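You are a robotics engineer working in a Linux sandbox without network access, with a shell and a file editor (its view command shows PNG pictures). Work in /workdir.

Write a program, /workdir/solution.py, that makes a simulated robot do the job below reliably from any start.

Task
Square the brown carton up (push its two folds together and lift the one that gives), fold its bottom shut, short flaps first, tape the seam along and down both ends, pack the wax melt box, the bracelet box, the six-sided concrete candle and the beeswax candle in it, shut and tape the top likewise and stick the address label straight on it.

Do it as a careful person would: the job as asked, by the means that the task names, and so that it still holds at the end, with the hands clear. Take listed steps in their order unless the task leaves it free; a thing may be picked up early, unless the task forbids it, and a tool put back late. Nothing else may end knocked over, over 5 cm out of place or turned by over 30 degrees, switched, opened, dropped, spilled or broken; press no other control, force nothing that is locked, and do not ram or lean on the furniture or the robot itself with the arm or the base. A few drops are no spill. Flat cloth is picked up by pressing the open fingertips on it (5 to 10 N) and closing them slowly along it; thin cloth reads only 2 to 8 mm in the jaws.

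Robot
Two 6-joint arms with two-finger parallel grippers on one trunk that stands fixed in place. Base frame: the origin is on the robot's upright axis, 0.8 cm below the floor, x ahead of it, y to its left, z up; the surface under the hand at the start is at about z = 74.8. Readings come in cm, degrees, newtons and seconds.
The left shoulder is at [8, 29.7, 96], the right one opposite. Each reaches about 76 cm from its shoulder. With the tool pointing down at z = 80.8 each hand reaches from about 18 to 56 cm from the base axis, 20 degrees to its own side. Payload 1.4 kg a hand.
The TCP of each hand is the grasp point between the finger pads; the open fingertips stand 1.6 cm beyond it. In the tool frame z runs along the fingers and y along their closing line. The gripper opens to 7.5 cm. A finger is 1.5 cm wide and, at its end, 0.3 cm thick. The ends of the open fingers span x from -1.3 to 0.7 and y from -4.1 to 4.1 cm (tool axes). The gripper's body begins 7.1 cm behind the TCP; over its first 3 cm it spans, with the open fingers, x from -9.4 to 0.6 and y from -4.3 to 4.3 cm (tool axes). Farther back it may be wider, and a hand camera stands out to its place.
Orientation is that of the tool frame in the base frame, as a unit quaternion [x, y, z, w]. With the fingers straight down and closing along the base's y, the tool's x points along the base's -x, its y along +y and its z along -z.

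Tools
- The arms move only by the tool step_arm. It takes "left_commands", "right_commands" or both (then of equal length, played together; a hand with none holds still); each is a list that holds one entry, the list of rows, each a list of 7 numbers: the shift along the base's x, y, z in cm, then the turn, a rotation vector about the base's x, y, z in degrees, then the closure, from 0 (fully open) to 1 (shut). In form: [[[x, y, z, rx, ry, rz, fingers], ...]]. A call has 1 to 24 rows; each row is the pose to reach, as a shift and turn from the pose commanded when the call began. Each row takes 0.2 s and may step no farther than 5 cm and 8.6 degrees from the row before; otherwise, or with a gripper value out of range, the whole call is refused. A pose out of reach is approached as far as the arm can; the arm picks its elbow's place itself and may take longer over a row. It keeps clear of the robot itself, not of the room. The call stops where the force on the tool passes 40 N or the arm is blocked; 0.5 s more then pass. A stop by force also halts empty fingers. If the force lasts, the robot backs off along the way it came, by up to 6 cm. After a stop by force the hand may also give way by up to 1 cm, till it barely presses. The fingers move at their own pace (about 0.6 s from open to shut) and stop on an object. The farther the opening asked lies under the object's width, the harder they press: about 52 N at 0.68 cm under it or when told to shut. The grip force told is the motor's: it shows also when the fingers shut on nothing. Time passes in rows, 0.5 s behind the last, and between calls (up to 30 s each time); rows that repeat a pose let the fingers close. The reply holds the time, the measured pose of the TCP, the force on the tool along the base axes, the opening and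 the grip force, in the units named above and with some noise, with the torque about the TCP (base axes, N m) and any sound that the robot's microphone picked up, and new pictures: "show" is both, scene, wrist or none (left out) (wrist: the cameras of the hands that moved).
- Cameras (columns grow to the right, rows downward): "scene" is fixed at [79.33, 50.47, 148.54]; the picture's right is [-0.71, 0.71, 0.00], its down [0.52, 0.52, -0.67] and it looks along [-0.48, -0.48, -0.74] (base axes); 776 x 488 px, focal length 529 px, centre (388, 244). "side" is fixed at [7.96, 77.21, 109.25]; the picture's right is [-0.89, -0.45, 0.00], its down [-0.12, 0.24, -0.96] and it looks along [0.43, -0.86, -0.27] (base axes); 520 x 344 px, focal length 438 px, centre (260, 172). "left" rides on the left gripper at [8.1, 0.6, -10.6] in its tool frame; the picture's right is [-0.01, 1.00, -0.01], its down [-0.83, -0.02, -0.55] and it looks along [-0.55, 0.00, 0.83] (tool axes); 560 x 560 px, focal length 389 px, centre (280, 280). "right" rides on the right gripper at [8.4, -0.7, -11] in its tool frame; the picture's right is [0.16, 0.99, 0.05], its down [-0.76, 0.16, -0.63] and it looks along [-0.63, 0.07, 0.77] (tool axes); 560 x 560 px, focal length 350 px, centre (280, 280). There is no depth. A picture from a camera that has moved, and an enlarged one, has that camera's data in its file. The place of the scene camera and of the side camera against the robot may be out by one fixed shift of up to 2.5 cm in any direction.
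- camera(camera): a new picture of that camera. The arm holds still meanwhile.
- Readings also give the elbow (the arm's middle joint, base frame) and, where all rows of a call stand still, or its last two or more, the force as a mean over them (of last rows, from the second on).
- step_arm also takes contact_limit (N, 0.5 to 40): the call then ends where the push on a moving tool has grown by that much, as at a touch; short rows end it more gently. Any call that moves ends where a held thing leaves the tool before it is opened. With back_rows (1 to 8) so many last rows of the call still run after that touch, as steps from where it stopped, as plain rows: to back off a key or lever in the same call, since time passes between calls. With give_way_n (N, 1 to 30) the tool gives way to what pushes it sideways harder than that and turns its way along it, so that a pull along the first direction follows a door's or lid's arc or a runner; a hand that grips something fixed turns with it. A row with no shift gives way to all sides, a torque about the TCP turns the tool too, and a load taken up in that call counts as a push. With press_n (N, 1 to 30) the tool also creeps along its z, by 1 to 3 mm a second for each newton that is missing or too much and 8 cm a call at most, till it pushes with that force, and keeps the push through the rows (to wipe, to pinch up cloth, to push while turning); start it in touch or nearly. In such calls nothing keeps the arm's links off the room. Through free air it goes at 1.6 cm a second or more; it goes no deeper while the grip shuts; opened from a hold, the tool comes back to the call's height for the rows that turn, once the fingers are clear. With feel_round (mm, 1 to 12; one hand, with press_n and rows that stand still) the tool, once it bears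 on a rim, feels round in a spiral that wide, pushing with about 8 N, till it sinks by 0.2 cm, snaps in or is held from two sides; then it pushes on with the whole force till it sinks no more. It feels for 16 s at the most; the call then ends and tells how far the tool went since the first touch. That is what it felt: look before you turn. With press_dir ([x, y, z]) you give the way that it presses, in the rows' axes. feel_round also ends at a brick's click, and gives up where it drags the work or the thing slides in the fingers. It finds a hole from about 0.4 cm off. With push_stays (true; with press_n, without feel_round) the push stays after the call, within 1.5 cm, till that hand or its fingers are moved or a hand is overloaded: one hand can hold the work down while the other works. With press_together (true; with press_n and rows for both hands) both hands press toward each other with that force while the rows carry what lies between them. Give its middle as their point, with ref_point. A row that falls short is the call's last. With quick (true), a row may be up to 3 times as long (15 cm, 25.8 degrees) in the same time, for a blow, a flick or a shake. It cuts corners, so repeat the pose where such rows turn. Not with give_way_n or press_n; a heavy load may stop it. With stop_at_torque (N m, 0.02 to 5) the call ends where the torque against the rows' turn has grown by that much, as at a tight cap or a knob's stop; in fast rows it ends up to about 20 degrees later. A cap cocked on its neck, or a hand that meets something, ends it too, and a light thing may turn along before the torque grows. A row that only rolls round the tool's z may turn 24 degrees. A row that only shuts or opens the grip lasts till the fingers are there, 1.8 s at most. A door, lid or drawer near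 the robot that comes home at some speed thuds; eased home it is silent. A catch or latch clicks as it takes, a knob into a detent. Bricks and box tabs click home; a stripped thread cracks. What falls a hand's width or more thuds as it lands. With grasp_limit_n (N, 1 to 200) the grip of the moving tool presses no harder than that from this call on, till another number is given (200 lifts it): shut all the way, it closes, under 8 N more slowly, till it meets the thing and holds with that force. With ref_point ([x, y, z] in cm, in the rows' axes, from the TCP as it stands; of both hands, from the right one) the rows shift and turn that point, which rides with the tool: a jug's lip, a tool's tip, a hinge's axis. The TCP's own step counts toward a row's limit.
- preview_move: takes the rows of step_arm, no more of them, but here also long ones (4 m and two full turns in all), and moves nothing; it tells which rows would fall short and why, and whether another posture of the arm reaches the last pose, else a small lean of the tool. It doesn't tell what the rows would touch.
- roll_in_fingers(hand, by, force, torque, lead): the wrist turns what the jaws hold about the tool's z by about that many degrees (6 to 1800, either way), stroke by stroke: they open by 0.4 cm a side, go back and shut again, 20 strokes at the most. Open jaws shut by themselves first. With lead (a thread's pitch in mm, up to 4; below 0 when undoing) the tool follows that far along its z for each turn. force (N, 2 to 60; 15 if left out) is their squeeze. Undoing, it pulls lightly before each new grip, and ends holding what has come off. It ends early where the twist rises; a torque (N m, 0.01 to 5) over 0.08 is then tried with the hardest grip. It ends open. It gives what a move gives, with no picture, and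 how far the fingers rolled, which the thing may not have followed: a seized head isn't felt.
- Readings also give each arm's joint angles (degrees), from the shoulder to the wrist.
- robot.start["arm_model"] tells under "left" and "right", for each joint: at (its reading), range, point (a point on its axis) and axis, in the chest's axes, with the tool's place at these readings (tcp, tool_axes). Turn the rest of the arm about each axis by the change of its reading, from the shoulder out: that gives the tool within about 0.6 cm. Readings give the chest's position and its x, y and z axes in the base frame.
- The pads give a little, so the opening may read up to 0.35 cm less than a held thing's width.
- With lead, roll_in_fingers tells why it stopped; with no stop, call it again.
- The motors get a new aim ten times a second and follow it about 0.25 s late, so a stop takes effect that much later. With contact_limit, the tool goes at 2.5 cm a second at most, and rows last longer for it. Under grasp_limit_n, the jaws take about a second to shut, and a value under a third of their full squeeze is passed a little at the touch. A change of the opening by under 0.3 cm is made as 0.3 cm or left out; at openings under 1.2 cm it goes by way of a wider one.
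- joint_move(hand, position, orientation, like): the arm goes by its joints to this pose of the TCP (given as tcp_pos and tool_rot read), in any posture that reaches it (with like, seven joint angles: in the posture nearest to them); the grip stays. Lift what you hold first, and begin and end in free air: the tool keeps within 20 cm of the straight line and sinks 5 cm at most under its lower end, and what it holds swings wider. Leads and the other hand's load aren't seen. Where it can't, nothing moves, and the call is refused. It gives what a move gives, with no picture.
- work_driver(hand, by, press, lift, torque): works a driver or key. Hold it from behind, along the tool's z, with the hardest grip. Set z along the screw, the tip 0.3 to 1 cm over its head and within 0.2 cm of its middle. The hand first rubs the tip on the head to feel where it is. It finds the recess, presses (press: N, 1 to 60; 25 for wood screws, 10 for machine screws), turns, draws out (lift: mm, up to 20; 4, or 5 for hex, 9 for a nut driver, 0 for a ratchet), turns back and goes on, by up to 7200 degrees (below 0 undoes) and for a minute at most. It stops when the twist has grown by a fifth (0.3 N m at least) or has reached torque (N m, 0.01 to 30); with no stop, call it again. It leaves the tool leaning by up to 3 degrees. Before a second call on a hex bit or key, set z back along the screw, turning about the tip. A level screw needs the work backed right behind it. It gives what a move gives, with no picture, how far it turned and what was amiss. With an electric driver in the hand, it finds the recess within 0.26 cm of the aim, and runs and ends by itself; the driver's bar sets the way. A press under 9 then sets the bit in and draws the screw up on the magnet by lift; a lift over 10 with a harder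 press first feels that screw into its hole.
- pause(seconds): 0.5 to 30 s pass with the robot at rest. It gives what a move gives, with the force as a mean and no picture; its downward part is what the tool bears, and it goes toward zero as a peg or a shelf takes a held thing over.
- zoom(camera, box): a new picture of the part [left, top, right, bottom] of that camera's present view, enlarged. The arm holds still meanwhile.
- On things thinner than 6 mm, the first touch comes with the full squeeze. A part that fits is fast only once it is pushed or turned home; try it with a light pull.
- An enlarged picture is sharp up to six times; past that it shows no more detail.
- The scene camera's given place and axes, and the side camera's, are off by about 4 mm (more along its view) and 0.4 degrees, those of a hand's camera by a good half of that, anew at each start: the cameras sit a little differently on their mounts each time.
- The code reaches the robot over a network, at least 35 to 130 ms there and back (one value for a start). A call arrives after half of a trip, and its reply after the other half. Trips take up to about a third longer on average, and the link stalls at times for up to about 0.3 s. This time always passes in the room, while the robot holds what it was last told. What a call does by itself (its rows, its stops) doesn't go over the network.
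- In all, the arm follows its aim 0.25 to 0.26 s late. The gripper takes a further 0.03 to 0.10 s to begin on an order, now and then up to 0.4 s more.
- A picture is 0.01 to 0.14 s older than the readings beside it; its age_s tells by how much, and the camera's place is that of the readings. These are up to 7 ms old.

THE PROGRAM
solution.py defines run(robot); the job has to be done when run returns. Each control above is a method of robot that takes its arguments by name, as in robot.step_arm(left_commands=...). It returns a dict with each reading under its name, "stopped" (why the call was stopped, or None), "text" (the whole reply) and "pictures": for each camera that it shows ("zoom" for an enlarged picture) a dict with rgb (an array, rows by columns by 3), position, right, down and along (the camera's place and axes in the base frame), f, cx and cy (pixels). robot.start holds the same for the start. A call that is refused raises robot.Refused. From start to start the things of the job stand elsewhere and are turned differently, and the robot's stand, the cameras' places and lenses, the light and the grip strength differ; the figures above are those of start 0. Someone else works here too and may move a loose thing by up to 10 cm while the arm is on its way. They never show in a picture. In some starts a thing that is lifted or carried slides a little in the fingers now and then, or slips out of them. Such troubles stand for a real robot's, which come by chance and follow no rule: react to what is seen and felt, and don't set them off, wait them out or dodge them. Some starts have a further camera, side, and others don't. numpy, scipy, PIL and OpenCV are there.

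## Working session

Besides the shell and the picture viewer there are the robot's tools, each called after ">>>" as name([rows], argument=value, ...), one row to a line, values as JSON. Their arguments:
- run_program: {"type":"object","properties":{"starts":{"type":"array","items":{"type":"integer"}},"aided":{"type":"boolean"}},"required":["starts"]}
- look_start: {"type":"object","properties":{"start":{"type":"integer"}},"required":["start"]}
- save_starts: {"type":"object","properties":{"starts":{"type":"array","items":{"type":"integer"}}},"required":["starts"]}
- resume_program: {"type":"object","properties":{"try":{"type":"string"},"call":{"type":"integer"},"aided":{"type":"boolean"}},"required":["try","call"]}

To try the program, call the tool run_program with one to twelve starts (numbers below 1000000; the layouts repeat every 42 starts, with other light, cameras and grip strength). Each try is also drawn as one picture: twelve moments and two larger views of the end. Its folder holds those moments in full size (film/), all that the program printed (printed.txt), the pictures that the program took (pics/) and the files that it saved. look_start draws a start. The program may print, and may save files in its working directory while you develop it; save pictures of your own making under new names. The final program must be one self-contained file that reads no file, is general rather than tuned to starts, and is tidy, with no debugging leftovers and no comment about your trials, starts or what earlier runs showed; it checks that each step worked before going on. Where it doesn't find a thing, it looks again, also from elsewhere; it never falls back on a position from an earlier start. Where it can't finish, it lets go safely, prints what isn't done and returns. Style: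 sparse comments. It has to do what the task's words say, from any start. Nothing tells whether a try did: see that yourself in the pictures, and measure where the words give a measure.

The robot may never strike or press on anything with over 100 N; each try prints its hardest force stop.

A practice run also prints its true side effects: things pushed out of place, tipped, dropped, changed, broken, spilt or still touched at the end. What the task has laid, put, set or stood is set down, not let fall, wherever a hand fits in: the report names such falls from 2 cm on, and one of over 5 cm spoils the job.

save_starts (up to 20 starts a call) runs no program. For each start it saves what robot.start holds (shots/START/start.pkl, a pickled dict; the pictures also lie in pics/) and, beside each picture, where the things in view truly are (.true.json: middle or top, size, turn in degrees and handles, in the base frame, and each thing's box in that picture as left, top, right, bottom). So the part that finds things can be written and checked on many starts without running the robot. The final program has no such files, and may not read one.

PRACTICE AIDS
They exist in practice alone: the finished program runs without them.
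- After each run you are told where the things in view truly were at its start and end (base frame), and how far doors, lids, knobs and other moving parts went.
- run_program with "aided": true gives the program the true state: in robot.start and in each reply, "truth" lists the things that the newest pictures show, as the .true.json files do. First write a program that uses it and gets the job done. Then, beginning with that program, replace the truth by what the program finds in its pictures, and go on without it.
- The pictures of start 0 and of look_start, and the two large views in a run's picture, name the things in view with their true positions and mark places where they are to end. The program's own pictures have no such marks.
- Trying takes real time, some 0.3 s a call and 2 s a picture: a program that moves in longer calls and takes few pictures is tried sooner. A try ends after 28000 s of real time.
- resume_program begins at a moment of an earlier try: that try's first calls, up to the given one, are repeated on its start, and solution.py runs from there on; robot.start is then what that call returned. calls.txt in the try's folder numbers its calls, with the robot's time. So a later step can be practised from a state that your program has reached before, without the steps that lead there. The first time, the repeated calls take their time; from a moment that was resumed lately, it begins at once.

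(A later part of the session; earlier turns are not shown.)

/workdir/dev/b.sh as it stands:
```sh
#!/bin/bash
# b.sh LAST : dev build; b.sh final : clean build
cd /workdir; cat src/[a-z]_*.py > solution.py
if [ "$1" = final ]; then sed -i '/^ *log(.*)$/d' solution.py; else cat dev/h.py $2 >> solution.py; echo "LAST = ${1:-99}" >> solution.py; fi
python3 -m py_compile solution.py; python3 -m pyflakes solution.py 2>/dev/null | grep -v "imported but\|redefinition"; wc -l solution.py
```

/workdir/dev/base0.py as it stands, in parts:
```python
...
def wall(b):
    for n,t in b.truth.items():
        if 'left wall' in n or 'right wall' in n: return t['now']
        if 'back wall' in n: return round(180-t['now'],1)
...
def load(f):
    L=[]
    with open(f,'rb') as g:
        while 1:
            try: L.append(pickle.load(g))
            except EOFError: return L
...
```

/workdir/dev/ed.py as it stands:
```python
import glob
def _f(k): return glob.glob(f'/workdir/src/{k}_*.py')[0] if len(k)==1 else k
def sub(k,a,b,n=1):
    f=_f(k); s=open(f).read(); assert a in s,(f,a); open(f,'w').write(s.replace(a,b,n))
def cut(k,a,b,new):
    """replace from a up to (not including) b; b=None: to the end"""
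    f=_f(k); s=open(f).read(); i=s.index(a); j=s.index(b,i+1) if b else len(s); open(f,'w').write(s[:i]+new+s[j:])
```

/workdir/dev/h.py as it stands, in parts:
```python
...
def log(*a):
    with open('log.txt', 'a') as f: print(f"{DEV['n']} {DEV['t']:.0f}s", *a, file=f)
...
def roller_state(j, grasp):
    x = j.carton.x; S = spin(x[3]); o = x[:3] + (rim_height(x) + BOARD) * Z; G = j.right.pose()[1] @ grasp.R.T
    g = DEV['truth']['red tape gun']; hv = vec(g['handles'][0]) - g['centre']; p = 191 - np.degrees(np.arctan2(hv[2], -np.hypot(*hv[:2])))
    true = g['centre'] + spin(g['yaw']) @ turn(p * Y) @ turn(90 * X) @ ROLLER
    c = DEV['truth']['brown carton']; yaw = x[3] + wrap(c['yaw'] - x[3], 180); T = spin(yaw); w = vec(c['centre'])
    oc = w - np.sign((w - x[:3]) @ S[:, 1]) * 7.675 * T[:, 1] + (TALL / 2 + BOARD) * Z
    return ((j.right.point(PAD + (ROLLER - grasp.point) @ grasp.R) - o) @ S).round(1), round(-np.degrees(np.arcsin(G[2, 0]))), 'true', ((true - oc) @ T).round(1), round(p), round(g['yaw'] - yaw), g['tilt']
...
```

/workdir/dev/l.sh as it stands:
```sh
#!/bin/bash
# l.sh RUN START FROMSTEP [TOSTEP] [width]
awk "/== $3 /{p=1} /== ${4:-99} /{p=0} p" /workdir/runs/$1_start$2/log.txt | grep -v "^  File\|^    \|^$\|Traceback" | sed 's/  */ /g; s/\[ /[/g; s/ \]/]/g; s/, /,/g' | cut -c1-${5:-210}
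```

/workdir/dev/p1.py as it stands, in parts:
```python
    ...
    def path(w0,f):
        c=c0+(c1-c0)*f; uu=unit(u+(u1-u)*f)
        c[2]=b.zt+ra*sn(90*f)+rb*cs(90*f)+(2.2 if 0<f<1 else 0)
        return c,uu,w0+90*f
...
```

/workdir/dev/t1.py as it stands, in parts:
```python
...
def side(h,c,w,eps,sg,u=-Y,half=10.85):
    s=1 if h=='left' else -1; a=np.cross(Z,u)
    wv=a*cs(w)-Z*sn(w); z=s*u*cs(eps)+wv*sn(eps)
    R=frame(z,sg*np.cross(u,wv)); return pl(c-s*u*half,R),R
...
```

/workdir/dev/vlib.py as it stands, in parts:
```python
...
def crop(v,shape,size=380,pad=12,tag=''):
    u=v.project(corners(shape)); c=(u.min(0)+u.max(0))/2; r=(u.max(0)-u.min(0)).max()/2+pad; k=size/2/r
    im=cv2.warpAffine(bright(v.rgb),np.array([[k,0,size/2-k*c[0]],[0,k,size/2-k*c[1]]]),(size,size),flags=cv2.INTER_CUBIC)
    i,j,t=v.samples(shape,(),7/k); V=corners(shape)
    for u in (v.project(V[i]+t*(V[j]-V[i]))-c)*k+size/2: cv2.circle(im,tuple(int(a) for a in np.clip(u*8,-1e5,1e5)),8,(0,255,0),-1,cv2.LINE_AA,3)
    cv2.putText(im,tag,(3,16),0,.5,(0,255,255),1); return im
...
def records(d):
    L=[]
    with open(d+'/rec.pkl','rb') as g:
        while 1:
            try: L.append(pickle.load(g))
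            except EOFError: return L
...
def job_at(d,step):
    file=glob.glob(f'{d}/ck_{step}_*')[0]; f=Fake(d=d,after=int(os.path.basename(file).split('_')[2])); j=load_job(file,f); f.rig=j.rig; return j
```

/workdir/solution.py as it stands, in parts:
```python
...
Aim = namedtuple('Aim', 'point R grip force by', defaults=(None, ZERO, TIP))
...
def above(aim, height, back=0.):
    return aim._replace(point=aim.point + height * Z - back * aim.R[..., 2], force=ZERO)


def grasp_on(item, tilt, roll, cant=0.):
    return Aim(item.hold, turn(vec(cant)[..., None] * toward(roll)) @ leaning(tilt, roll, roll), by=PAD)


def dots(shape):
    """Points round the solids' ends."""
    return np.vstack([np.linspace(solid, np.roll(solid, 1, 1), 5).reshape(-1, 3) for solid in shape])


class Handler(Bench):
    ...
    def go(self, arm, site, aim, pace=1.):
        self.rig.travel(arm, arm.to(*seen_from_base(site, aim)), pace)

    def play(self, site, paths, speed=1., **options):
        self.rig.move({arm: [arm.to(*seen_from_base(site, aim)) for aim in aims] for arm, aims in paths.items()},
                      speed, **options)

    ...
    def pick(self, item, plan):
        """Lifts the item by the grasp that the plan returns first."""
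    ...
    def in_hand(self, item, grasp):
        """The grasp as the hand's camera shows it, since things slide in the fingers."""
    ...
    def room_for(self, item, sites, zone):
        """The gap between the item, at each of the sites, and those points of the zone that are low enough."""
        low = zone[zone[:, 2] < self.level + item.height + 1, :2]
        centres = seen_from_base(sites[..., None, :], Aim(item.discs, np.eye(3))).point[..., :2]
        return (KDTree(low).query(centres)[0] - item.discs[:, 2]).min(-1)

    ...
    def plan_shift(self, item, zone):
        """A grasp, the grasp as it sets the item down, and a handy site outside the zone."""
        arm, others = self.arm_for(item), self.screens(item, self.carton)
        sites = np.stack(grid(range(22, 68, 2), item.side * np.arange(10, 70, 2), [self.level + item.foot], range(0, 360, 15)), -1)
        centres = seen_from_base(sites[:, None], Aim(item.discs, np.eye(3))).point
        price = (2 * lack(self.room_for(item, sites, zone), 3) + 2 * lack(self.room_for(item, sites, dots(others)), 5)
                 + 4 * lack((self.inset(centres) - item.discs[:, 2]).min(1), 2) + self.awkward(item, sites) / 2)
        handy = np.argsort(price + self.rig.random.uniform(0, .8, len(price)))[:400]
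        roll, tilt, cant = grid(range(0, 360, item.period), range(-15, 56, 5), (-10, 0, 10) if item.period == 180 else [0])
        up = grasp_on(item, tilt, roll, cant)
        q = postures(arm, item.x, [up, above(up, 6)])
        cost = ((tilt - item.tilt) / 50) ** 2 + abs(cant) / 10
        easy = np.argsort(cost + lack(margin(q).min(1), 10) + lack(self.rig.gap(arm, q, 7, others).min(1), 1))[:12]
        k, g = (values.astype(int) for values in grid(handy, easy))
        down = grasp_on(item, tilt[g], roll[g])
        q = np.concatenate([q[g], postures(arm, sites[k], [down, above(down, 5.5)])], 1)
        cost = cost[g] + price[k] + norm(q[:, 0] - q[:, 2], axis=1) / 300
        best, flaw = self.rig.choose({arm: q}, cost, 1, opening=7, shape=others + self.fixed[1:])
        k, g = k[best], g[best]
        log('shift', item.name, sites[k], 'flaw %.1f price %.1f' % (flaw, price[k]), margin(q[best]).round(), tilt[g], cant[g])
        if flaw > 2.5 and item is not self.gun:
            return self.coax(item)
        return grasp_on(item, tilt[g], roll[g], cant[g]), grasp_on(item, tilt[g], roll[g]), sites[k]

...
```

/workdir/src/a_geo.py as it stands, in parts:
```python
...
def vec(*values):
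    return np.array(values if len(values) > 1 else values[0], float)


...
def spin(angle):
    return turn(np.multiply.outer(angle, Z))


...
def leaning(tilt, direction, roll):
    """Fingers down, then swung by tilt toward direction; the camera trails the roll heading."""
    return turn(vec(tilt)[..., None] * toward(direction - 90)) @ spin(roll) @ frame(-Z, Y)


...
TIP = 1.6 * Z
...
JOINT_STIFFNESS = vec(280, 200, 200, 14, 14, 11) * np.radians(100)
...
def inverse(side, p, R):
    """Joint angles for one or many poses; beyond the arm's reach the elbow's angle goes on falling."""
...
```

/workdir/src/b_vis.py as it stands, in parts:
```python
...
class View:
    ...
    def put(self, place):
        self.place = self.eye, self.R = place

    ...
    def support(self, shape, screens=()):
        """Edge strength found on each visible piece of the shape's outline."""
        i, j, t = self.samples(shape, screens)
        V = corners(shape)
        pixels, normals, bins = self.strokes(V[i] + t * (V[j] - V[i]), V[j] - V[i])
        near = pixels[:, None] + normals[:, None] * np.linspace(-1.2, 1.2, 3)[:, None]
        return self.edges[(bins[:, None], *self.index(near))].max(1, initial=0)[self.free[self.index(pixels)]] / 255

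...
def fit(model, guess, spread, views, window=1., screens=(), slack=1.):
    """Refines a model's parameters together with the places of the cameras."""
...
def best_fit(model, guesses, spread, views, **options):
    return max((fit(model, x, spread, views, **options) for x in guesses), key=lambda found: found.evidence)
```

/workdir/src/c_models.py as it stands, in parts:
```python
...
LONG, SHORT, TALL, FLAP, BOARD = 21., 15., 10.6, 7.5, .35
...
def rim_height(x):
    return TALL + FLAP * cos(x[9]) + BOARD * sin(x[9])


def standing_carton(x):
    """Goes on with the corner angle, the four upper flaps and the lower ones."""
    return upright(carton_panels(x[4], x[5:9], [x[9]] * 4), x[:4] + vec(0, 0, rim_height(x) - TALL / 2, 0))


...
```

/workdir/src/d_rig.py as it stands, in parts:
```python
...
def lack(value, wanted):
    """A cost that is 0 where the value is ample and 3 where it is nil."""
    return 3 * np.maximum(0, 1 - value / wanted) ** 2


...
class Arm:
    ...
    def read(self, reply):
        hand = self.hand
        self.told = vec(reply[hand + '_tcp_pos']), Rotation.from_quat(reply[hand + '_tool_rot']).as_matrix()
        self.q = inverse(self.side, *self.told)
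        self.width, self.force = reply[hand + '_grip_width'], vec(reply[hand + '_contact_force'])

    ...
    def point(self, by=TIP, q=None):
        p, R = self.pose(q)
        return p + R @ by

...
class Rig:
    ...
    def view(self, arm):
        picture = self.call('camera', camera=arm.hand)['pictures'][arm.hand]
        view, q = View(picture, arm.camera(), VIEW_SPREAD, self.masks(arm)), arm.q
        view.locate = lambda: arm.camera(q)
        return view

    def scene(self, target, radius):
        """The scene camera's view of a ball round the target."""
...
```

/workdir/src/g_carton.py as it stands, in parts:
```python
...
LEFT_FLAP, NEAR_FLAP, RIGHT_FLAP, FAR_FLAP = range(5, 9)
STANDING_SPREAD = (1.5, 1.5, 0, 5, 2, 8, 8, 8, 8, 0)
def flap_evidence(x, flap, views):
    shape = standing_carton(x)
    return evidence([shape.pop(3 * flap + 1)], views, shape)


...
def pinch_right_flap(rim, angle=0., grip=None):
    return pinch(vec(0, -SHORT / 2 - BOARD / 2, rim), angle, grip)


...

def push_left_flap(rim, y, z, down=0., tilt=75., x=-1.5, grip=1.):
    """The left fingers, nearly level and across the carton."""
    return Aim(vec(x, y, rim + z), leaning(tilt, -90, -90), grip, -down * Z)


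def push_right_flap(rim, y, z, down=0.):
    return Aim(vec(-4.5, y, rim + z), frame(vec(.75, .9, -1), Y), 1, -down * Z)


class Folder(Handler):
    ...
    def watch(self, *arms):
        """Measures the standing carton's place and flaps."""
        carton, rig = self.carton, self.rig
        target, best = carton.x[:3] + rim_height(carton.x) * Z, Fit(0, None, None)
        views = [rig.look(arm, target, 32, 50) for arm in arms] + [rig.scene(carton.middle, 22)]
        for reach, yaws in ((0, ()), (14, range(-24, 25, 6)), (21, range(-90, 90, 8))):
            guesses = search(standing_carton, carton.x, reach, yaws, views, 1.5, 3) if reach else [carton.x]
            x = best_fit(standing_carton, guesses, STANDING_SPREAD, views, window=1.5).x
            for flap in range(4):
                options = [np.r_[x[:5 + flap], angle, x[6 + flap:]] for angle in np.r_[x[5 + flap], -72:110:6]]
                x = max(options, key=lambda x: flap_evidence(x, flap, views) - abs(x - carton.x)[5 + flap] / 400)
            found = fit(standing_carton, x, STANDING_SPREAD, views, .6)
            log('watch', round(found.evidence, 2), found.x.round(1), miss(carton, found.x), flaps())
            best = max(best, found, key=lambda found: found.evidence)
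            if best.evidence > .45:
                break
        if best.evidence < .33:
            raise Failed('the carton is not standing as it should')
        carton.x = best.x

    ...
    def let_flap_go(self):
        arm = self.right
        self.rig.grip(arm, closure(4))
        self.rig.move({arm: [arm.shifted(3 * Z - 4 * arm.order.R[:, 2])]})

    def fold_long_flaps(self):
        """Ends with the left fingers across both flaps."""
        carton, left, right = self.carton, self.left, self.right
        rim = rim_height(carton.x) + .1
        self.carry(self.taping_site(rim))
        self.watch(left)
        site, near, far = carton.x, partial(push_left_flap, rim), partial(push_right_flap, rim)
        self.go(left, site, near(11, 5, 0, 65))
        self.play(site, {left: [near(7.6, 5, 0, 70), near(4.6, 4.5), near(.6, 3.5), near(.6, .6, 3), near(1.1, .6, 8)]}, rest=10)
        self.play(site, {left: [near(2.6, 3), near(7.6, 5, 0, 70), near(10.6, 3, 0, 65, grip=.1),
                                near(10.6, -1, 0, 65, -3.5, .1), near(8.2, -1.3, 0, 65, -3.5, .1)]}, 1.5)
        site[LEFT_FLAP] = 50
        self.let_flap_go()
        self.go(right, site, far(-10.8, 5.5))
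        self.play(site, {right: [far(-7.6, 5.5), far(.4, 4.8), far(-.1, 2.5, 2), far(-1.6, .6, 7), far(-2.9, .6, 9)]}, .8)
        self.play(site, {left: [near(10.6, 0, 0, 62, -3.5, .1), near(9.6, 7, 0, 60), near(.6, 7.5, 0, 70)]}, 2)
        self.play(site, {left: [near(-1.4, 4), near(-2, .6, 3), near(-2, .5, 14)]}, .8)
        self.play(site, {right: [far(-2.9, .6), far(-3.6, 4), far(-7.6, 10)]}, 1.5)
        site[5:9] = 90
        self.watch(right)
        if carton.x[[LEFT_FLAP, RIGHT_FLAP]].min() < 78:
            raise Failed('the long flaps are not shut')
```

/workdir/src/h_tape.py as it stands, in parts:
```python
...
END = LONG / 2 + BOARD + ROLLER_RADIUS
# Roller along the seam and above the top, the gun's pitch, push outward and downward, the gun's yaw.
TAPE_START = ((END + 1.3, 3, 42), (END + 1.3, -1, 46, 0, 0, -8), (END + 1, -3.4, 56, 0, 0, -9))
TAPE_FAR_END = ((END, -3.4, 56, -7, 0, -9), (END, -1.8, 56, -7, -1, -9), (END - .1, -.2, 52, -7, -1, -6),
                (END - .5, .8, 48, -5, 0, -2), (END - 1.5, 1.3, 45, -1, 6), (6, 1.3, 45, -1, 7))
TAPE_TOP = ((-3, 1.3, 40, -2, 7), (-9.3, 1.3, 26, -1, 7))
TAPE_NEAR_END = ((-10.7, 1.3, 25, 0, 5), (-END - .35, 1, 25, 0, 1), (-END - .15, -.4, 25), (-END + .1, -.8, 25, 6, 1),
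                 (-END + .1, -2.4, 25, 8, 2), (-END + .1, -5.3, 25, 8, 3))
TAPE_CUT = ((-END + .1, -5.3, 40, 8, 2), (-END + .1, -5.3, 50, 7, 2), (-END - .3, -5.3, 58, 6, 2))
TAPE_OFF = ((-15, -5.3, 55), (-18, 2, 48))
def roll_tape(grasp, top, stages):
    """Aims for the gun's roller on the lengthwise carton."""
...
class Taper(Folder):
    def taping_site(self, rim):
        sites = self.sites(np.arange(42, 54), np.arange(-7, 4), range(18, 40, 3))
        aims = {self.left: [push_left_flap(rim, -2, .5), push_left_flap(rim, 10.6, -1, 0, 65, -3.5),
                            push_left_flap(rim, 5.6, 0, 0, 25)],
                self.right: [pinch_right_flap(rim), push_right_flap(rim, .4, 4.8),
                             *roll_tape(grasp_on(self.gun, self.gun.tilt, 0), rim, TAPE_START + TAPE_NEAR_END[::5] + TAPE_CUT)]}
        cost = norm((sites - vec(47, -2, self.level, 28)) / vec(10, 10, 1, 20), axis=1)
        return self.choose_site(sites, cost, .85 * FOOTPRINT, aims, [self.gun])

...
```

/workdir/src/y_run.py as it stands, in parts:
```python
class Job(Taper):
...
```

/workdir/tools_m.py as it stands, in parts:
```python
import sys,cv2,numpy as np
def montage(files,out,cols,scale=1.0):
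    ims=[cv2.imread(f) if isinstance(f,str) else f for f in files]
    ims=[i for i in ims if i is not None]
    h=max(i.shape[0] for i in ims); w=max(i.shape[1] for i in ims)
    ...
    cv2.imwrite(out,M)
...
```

View /workdir/runs/061_start4/film.png

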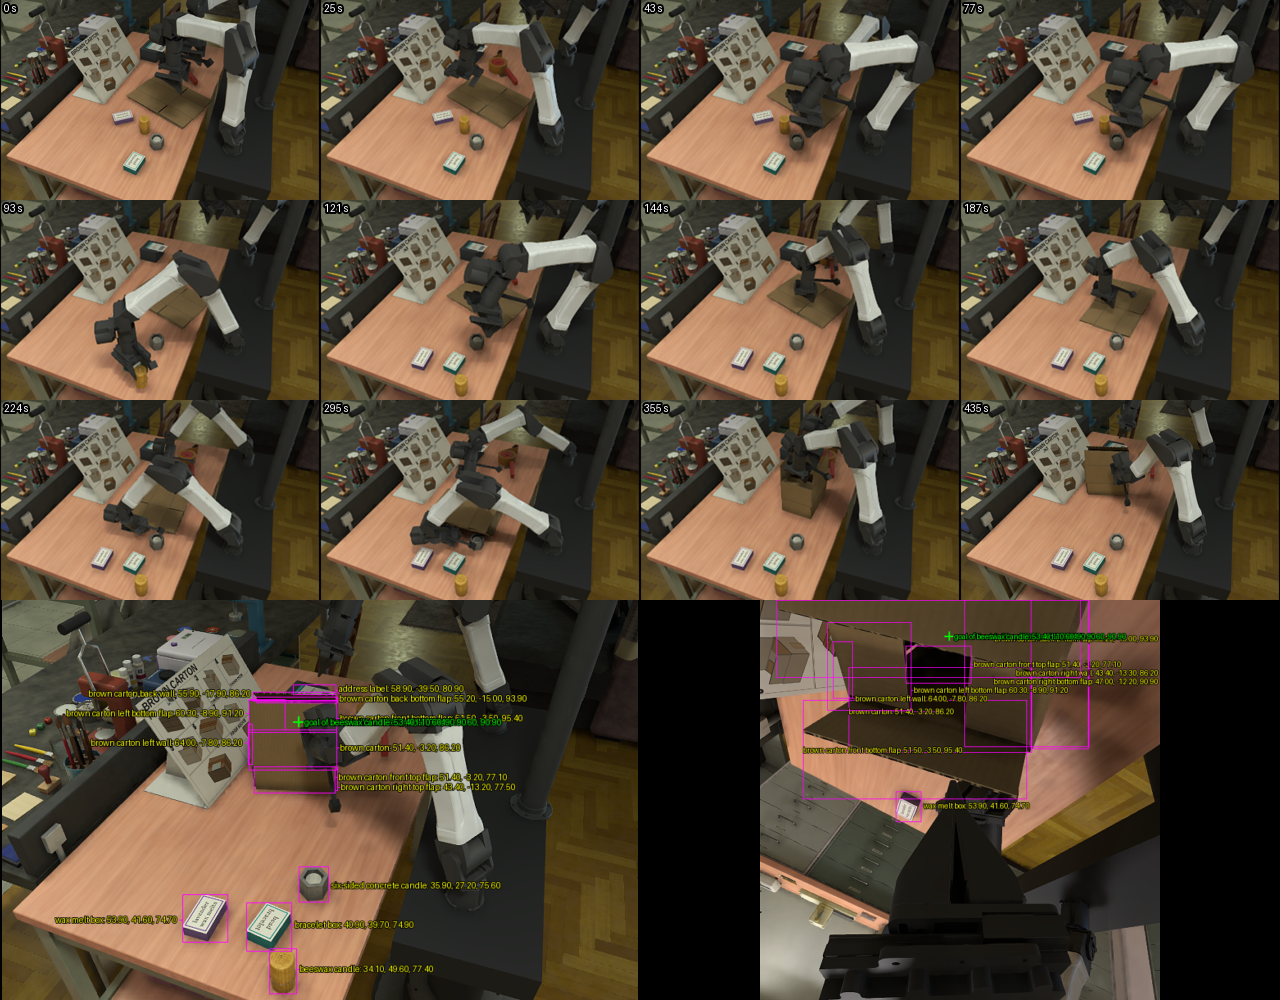

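```bash
cd /workdir && cat dev/vlib.py; ls runs/061_start6/ | head -30; grep -n "" runs/061_start6/calls.txt | sed -n '165,172p' | cut -c1-150
```

```text
import pickle,sys,glob,time,os,json
sys.path.insert(0,'/workdir')
from tools_m import montage
for f in sorted(glob.glob('/workdir/src/[a-z]_*.py'))+['/workdir/dev/h.py']: exec(compile(open(f).read(),f,'exec'))
Rig.move=_move
def log(*a): print(DEV['n'],*a)
def bright(rgb):
    g=np.log(0.5)/np.log(np.clip(rgb.mean()/255,.1,.5)); return (255*(rgb[...,::-1]/255.)**g).astype(np.uint8)
def draw(v,shapes,tag='',screens=()):
    im=bright(v.rgb); im[~v.free]=im[~v.free]*[1,.6,.6]
    for shape in shapes:
        i,j,t=v.samples(shape,screens,5); V=corners(shape)
        for u in v.project(V[i]+t*(V[j]-V[i])): cv2.circle(im,tuple(int(a) for a in np.clip(u*8,-1e5,1e5)),7,(0,255,0),-1,cv2.LINE_AA,3)
    cv2.putText(im,tag,(5,25),0,.8,(0,255,255),2); return im
def crop(v,shape,size=380,pad=12,tag=''):
    u=v.project(corners(shape)); c=(u.min(0)+u.max(0))/2; r=(u.max(0)-u.min(0)).max()/2+pad; k=size/2/r
    im=cv2.warpAffine(bright(v.rgb),np.array([[k,0,size/2-k*c[0]],[0,k,size/2-k*c[1]]]),(size,size),flags=cv2.INTER_CUBIC)
    i,j,t=v.samples(shape,(),7/k); V=corners(shape)
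    for u in (v.project(V[i]+t*(V[j]-V[i]))-c)*k+size/2: cv2.circle(im,tuple(int(a) for a in np.clip(u*8,-1e5,1e5)),8,(0,255,0),-1,cv2.LINE_AA,3)
    cv2.putText(im,tag,(3,16),0,.5,(0,255,255),1); return im
def true_flat(T):
    C=T['brown carton']; c=vec(C['centre']); return vec(c[0],c[1],c[2]-.18,C['yaw'],2.1)
def records(d):
    L=[]
    with open(d+'/rec.pkl','rb') as g:
        while 1:
            try: L.append(pickle.load(g))
            except EOFError: return L
import functools
@functools.cache
def pic_files(d):
    F=sorted((f for f in glob.glob(d+'/pics/*.png') if '/000_' not in f),key=lambda f:int(os.path.basename(f).split('_')[0]))
    N=[x[0] for x in records(d) if x[1] in('camera','zoom')]; assert len(F)>=len(N),(len(F),len(N)); return dict(zip(N,F[len(F)-len(N):]))
class Fake:
    """Kinematic stand-in; with a run folder it replays that run's pictures and the readings before them."""
    Refused=KeyError
    def __init__(s,start=None,d=None,after=0):
        s.d=d; s.start=start or (pickle.load(open(d+'/start.pkl','rb')) if not after else None); s.L=[x for x in records(d) if x[0]>after] if d else None; s.rig=None; s.truth={}
    def state(s):
        r={'stopped':None}
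        if s.L is not None:
            for n,tool,k,x in s.L:
                if tool in('camera','zoom'): break
                r.update({a:b for a,b in x.items() if a.startswith(('left_','right_'))})
        return r
    def step_arm(s,**k):
        r=s.state()
        for a in s.rig.arms:
            if a.hand+'_commands' in k:
                rows=vec(k[a.hand+'_commands'][0]); assert np.isfinite(rows).all() and len(rows)<=24
                if s.L is None:
                    r.update({a.hand+'_tcp_pos':a.order.p+rows[-1,:3],a.hand+'_tool_rot':Rotation.from_matrix(turn(rows[-1,3:6])@a.order.R).as_quat(),a.hand+'_grip_width':7.5*(1-rows[-1,6]),a.hand+'_contact_force':ZERO})
        DEV['t']+=.2*len(rows)+.6; return r
    def pause(s,**k): return s.state()
    joint_move=pause
    def picture(s,name):
        if s.L is None: return {'pictures':{name:s.start['pictures']['scene' if name=='zoom' else name]}}
        r=s.state()
        while s.L[0][1] not in('camera','zoom'): s.L.pop(0)
        n,tool,k,x=s.L.pop(0); DEV['n']=n
        for t in x.get('truth',[]): DEV['truth'][t['name']]=t; DEV['seen'][t['name']]=n
        return {**r,'pictures':{name:{**x['pictures'][name],'rgb':cv2.imread(pic_files(s.d)[n])[...,::-1].copy()}}}
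    def camera(s,camera): return s.picture(camera)
    def zoom(s,**k): return s.picture('zoom')
def fake_job(**k):
    f=Fake(**k); j=Job(f); f.rig=j.rig; return j
def job_at(d,step):
    file=glob.glob(f'{d}/ck_{step}_*')[0]; f=Fake(d=d,after=int(os.path.basename(file).split('_')[2])); j=load_job(file,f); f.rig=j.rig; return j
calls.txt
ck_1_41_78.50_27.19.pkl
ck_2_72_133.70_28.17.pkl
ck_3_117_236.50_39.66.pkl
ck_4_129_266.60_27.75.pkl
ck_5_146_305.40_37.45.pkl
ck_6_170_367.30_46.68.pkl
film
film.png
log.txt
pics
printed.txt
rec.pkl
solution.py
start.pkl
165:165 360.3 s step_arm
166:166 363.1 s step_arm
167:167 365.3 s step_arm
168:168 365.4 s camera
169:169 365.6 s zoom
170:170 367.3 s pause
171:171 369.8 s step_arm
172:172 369.9 s camera
```

```bash
cd /workdir && cat >> dev/vlib.py <<'E'
def views_at(d,step,calls):
    """The job as of a checkpoint, and the views of the given picture calls."""
    j=job_at(d,step); V=[]; R=records(d)
    for c in calls:
        for n,tool,k,x in R:
            if n<c:
                for a in j.rig.arms:
                    if a.hand+'_tcp_pos' in x: a.read(x)
        j.rig.robot.L=[x for x in R if x[0]>=c]; n,tool,k,x=j.rig.robot.L[0]
        V.append(j.rig.scene(vec(45,0,80),20) if tool=='zoom' else j.rig.view(getattr(j,k['camera'])))
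    return j,V
E
cat > /tmp/a.py <<'E'
exec(open('/workdir/dev/vlib.py').read())
j,V=views_at('/workdir/runs/061_start6',6,[168,169])
x=j.carton.x.copy(); print(x)
for a in range(36,110,6):
    y=x.copy(); y[7]=a; s=standing_carton(y); f=[s.pop(7)]
    print(a,round(flap_evidence(y,2,V),2),[(len(u:=v.support(f,s)),round(u.sum(),1)) for v in V])
y=x.copy(); y[7]=53
cv2.imwrite('/tmp/a.png',np.hstack([crop(v,standing_carton(y),600) for v in V]))
E
python3 /tmp/a.py
```

```text
[50.08 -5.43 74.2  30.51 87.67 92.27 84.3  93.44 90.19  0.  ]
36 0.23 [(128, np.float64(32.2)), (92, np.float64(21.1))]
42 0.35 [(126, np.float64(57.1)), (91, np.float64(21.2))]
48 0.34 [(124, np.float64(40.1)), (69, np.float64(29.8))]
54 0.24 [(124, np.float64(24.6)), (66, np.float64(23.9))]
60 0.15 [(94, np.float64(12.5)), (62, np.float64(12.7))]
66 0.22 [(92, np.float64(15.4)), (61, np.float64(20.3))]
72 0.22 [(92, np.float64(21.8)), (59, np.float64(13.6))]
78 0.19 [(124, np.float64(19.5)), (59, np.float64(16.4))]
84 0.15 [(119, np.float64(10.9)), (59, np.float64(17.2))]
90 0.18 [(115, np.float64(16.9)), (47, np.float64(13.4))]
96 0.19 [(78, np.float64(10.4)), (20, np.float64(9.7))]
102 0.18 [(70, np.float64(7.5)), (18, np.float64(10.1))]
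108 0.19 [(66, np.float64(6.9)), (16, np.float64(10.9))]
```

View /tmp/a.png

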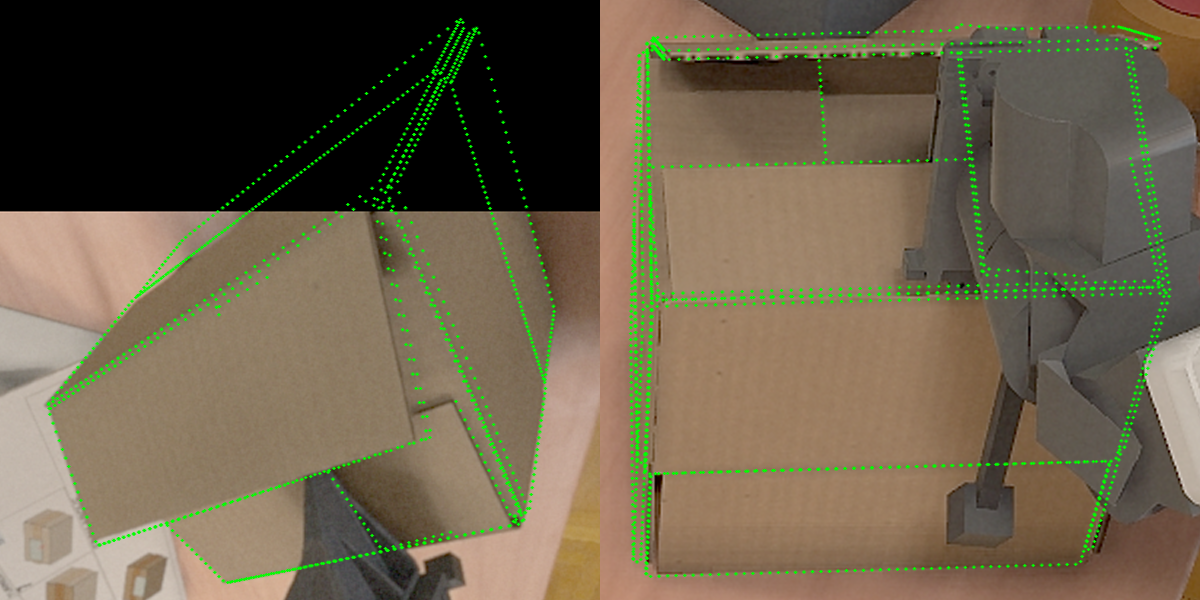

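```bash
cd /workdir
python3 - <<'E'
import sys; sys.path.insert(0,'dev')
from ed import *
sub('f',"self.room_for(item, sites, dots(others))","self.room_for(item, sites, dots(others) * (X + Y))")
sub('f',"price = (2 * lack(self.room_for(item, sites, zone), 3) + 2 * lack(","price = (2 * lack(self.room_for(item, sites, zone), 3)\n                 + 2 * lack(")
cut('g',"            x = best_fit(standing_carton, guesses","            log('watch'",
'''            _, x, places = best_fit(standing_carton, guesses, STANDING_SPREAD, views, window=1.5)
            for view, place in zip(views, places):
                view.eye, view.R = place
            for flap in range(4):
                options = [np.r_[x[:5 + flap], angle, x[6 + flap:]] for angle in np.r_[x[5 + flap], -72:110:5]]
                x = max(options, key=lambda x: flap_evidence(x, flap, views) - abs(x - carton.x)[5 + flap] / 700)
            found = fit(standing_carton, x, STANDING_SPREAD, views, .6)
''')
sub('g','''def push_left_flap(rim, y, z, down=0., tilt=75., x=-1.5, grip=1.):
    """The left fingers, nearly level and across the carton."""
    return Aim(vec(x, y, rim + z), leaning(tilt, -90, -90), grip, -down * Z)
''','''def push_left_flap(rim, y, z, down=0., tilt=78., x=-1.5, ahead=0.):
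    """The left fingers, nearly level and across the carton."""
    return Aim(vec(x, y, rim + z), leaning(tilt, -90, -90), 1, vec(ahead, 0, -down))


def back_wall(side, rim, out, up=0., push=0.):
    """Fingertips that keep the carton from sliding to that side."""
    R = leaning(65, -90, -90) if side > 0 else leaning(75, 62, 62)
    return Aim(vec(-2.5 - side, side * (SHORT / 2 + .5 + out), rim - 1.5 + up), R, .1 if side > 0 else 1, -side * push * Y)
''')
cut('g',"        self.watch(left)\n        site, near, far","        site[5:9] = 90",
'''        self.let_flap_go()
        self.watch(left)
        site, near, far = carton.x, partial(push_left_flap, rim), partial(push_right_flap, rim)
        self.go(right, site, back_wall(-1, rim, 3))
        self.play(site, {right: [back_wall(-1, rim, 0)]})
        self.go(left, site, near(11, 5.8, 0, 65))
        self.play(site, {left: [near(8, 5.8, 0, 70), near(5.5, 5.6), near(1.5, 4.5), near(.8, .6, 3), near(1.1, .6, 7)],
                         right: [back_wall(-1, rim, 0, 0, push) for push in (0, 3, 2.5, 0, 0)]}, .8, rest=10)
        self.play(site, {left: [near(2.6, 3), near(7.6, 5, 0, 70), back_wall(1, rim, 2.5, 4), back_wall(1, rim, 2.5),
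                                back_wall(1, rim, 0)],
                         right: [back_wall(-1, rim, 3)] * 5}, 1.5)
        site[LEFT_FLAP] = 50
        self.go(right, site, far(-11.3, 5.8))
        self.play(site, {right: [far(-8, 5.8), far(.4, 4.8), far(-.1, 2.5, 2), far(-1.6, .6, 7), far(-3.4, .6, 9)]}, .8)
        self.play(site, {left: [back_wall(1, rim, 2.5, 1), near(9.6, 7, 0, 60), near(.6, 7.5, 0, 70)]}, 2)
        self.play(site, {left: [near(-1.6, 4), near(-2.4, .6, 3), near(-2.4, .5, 14)]}, .8)
        self.play(site, {right: [far(-3.4, .6), far(-4, 4), far(-7.6, 10)]}, 1.5)
''')
sub('h',"push_left_flap(rim, 10.6, -1, 0, 65, -3.5),","back_wall(1, rim, 2.5),")
sub('h',"[pinch_right_flap(rim), push_right_flap(rim, .4, 4.8),","[pinch_right_flap(rim), push_right_flap(rim, .4, 4.8), back_wall(-1, rim, 3),")
sub('h',"((END + 1.3, 3, 42), (END + 1.3, -1, 46, 0, 0, -8), (END + 1, -3.4, 56, 0, 0, -9))","((END + 2.3, 3, 42), (END + 2.3, -1.5, 46, 0, 0, -8), (END + 1.6, -3.2, 56, 0, 0, -9))")
E
cat > dev/x1.py <<'E'
def tape(self):
    rig, gun, left, right = self.rig, self.gun, self.left, self.right
    grasp, = self.pick(gun, lambda: [grasp_on(gun, gun.tilt, 0)])
    site, rim = self.carton.x, rim_height(self.carton.x)
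    hold = partial(push_left_flap, rim + .1)
    def roll(stages, speed=.5):
        for aim in roll_tape(grasp, rim + BOARD, stages):
            self.play(site, {right: [aim]}, speed, swing=3)
            out=[]
            for arm,by in ((right,aim.by),(left,TIP)):
                dq = inverse(arm.side,*arm.order[:2])-arm.q
                J = (arm.point(by, arm.q + np.degrees(1e-4)*np.eye(6))-arm.point(by))*1e4
                tq = dq*JOINT_STIFFNESS
                if arm.weight:
                    m=arm.load.mean(0); tq -= (arm.point(m, arm.q + np.degrees(1e-4)*np.eye(6))-arm.point(m))[:,2]*1e4*arm.weight
                w = 1/vec(150,150,150,15,15,15)
                out.append((np.linalg.lstsq(J*w[:,None],tq*w,rcond=None)[0]@spin(site[3])).round(1))
            log('roller', *roller_state(self, grasp), 'f', *out, ((left.point()-site[:3])@spin(site[3])-rim*Z).round(1))
    self.go(right, site, above(roll_tape(grasp, rim + BOARD, TAPE_START)[0], 2), .7)
    grasp = self.in_hand(gun, grasp)
    rig.heard = ''
    self.play(site, {left: [hold(-2.4, .5, 19, ahead=2)]})
    roll(TAPE_START, 1)
    roll(TAPE_FAR_END[:1])
    roll(TAPE_FAR_END[1:])
    self.play(site, {left: [hold(-2, 1), hold(5.6, 1, 0, 60, -1), hold(5.6, .4, 12, 60, -1)]}, 1.5)
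    roll(TAPE_TOP, .7)
    self.play(site, {left: [hold(5.6, 1.5, 0, 60, -1), hold(5.6, 1.5, 0, 25, 0), hold(5.6, .2, 18, 25, 0)]})
    roll(TAPE_NEAR_END, .4)
    roll(TAPE_CUT, .6)
    roll(TAPE_OFF, 1.5)
    self.play(site, {left: [hold(5.6, 2, 0, 25, 0), hold(13, 6, 0, 25, 0)]}, 2)
    self.put(gun, gun.x[:4], grasp)
Job.tape=tape
E
dev/b.sh 99 dev/x1.py; ls runs/061_start{4,6,9} | grep ck_5
```

```text
1748 solution.py
ck_5_193_373.90_34.31.pkl
ck_5_146_305.40_37.45.pkl
ck_5_170_345.60_32.87.pkl
```

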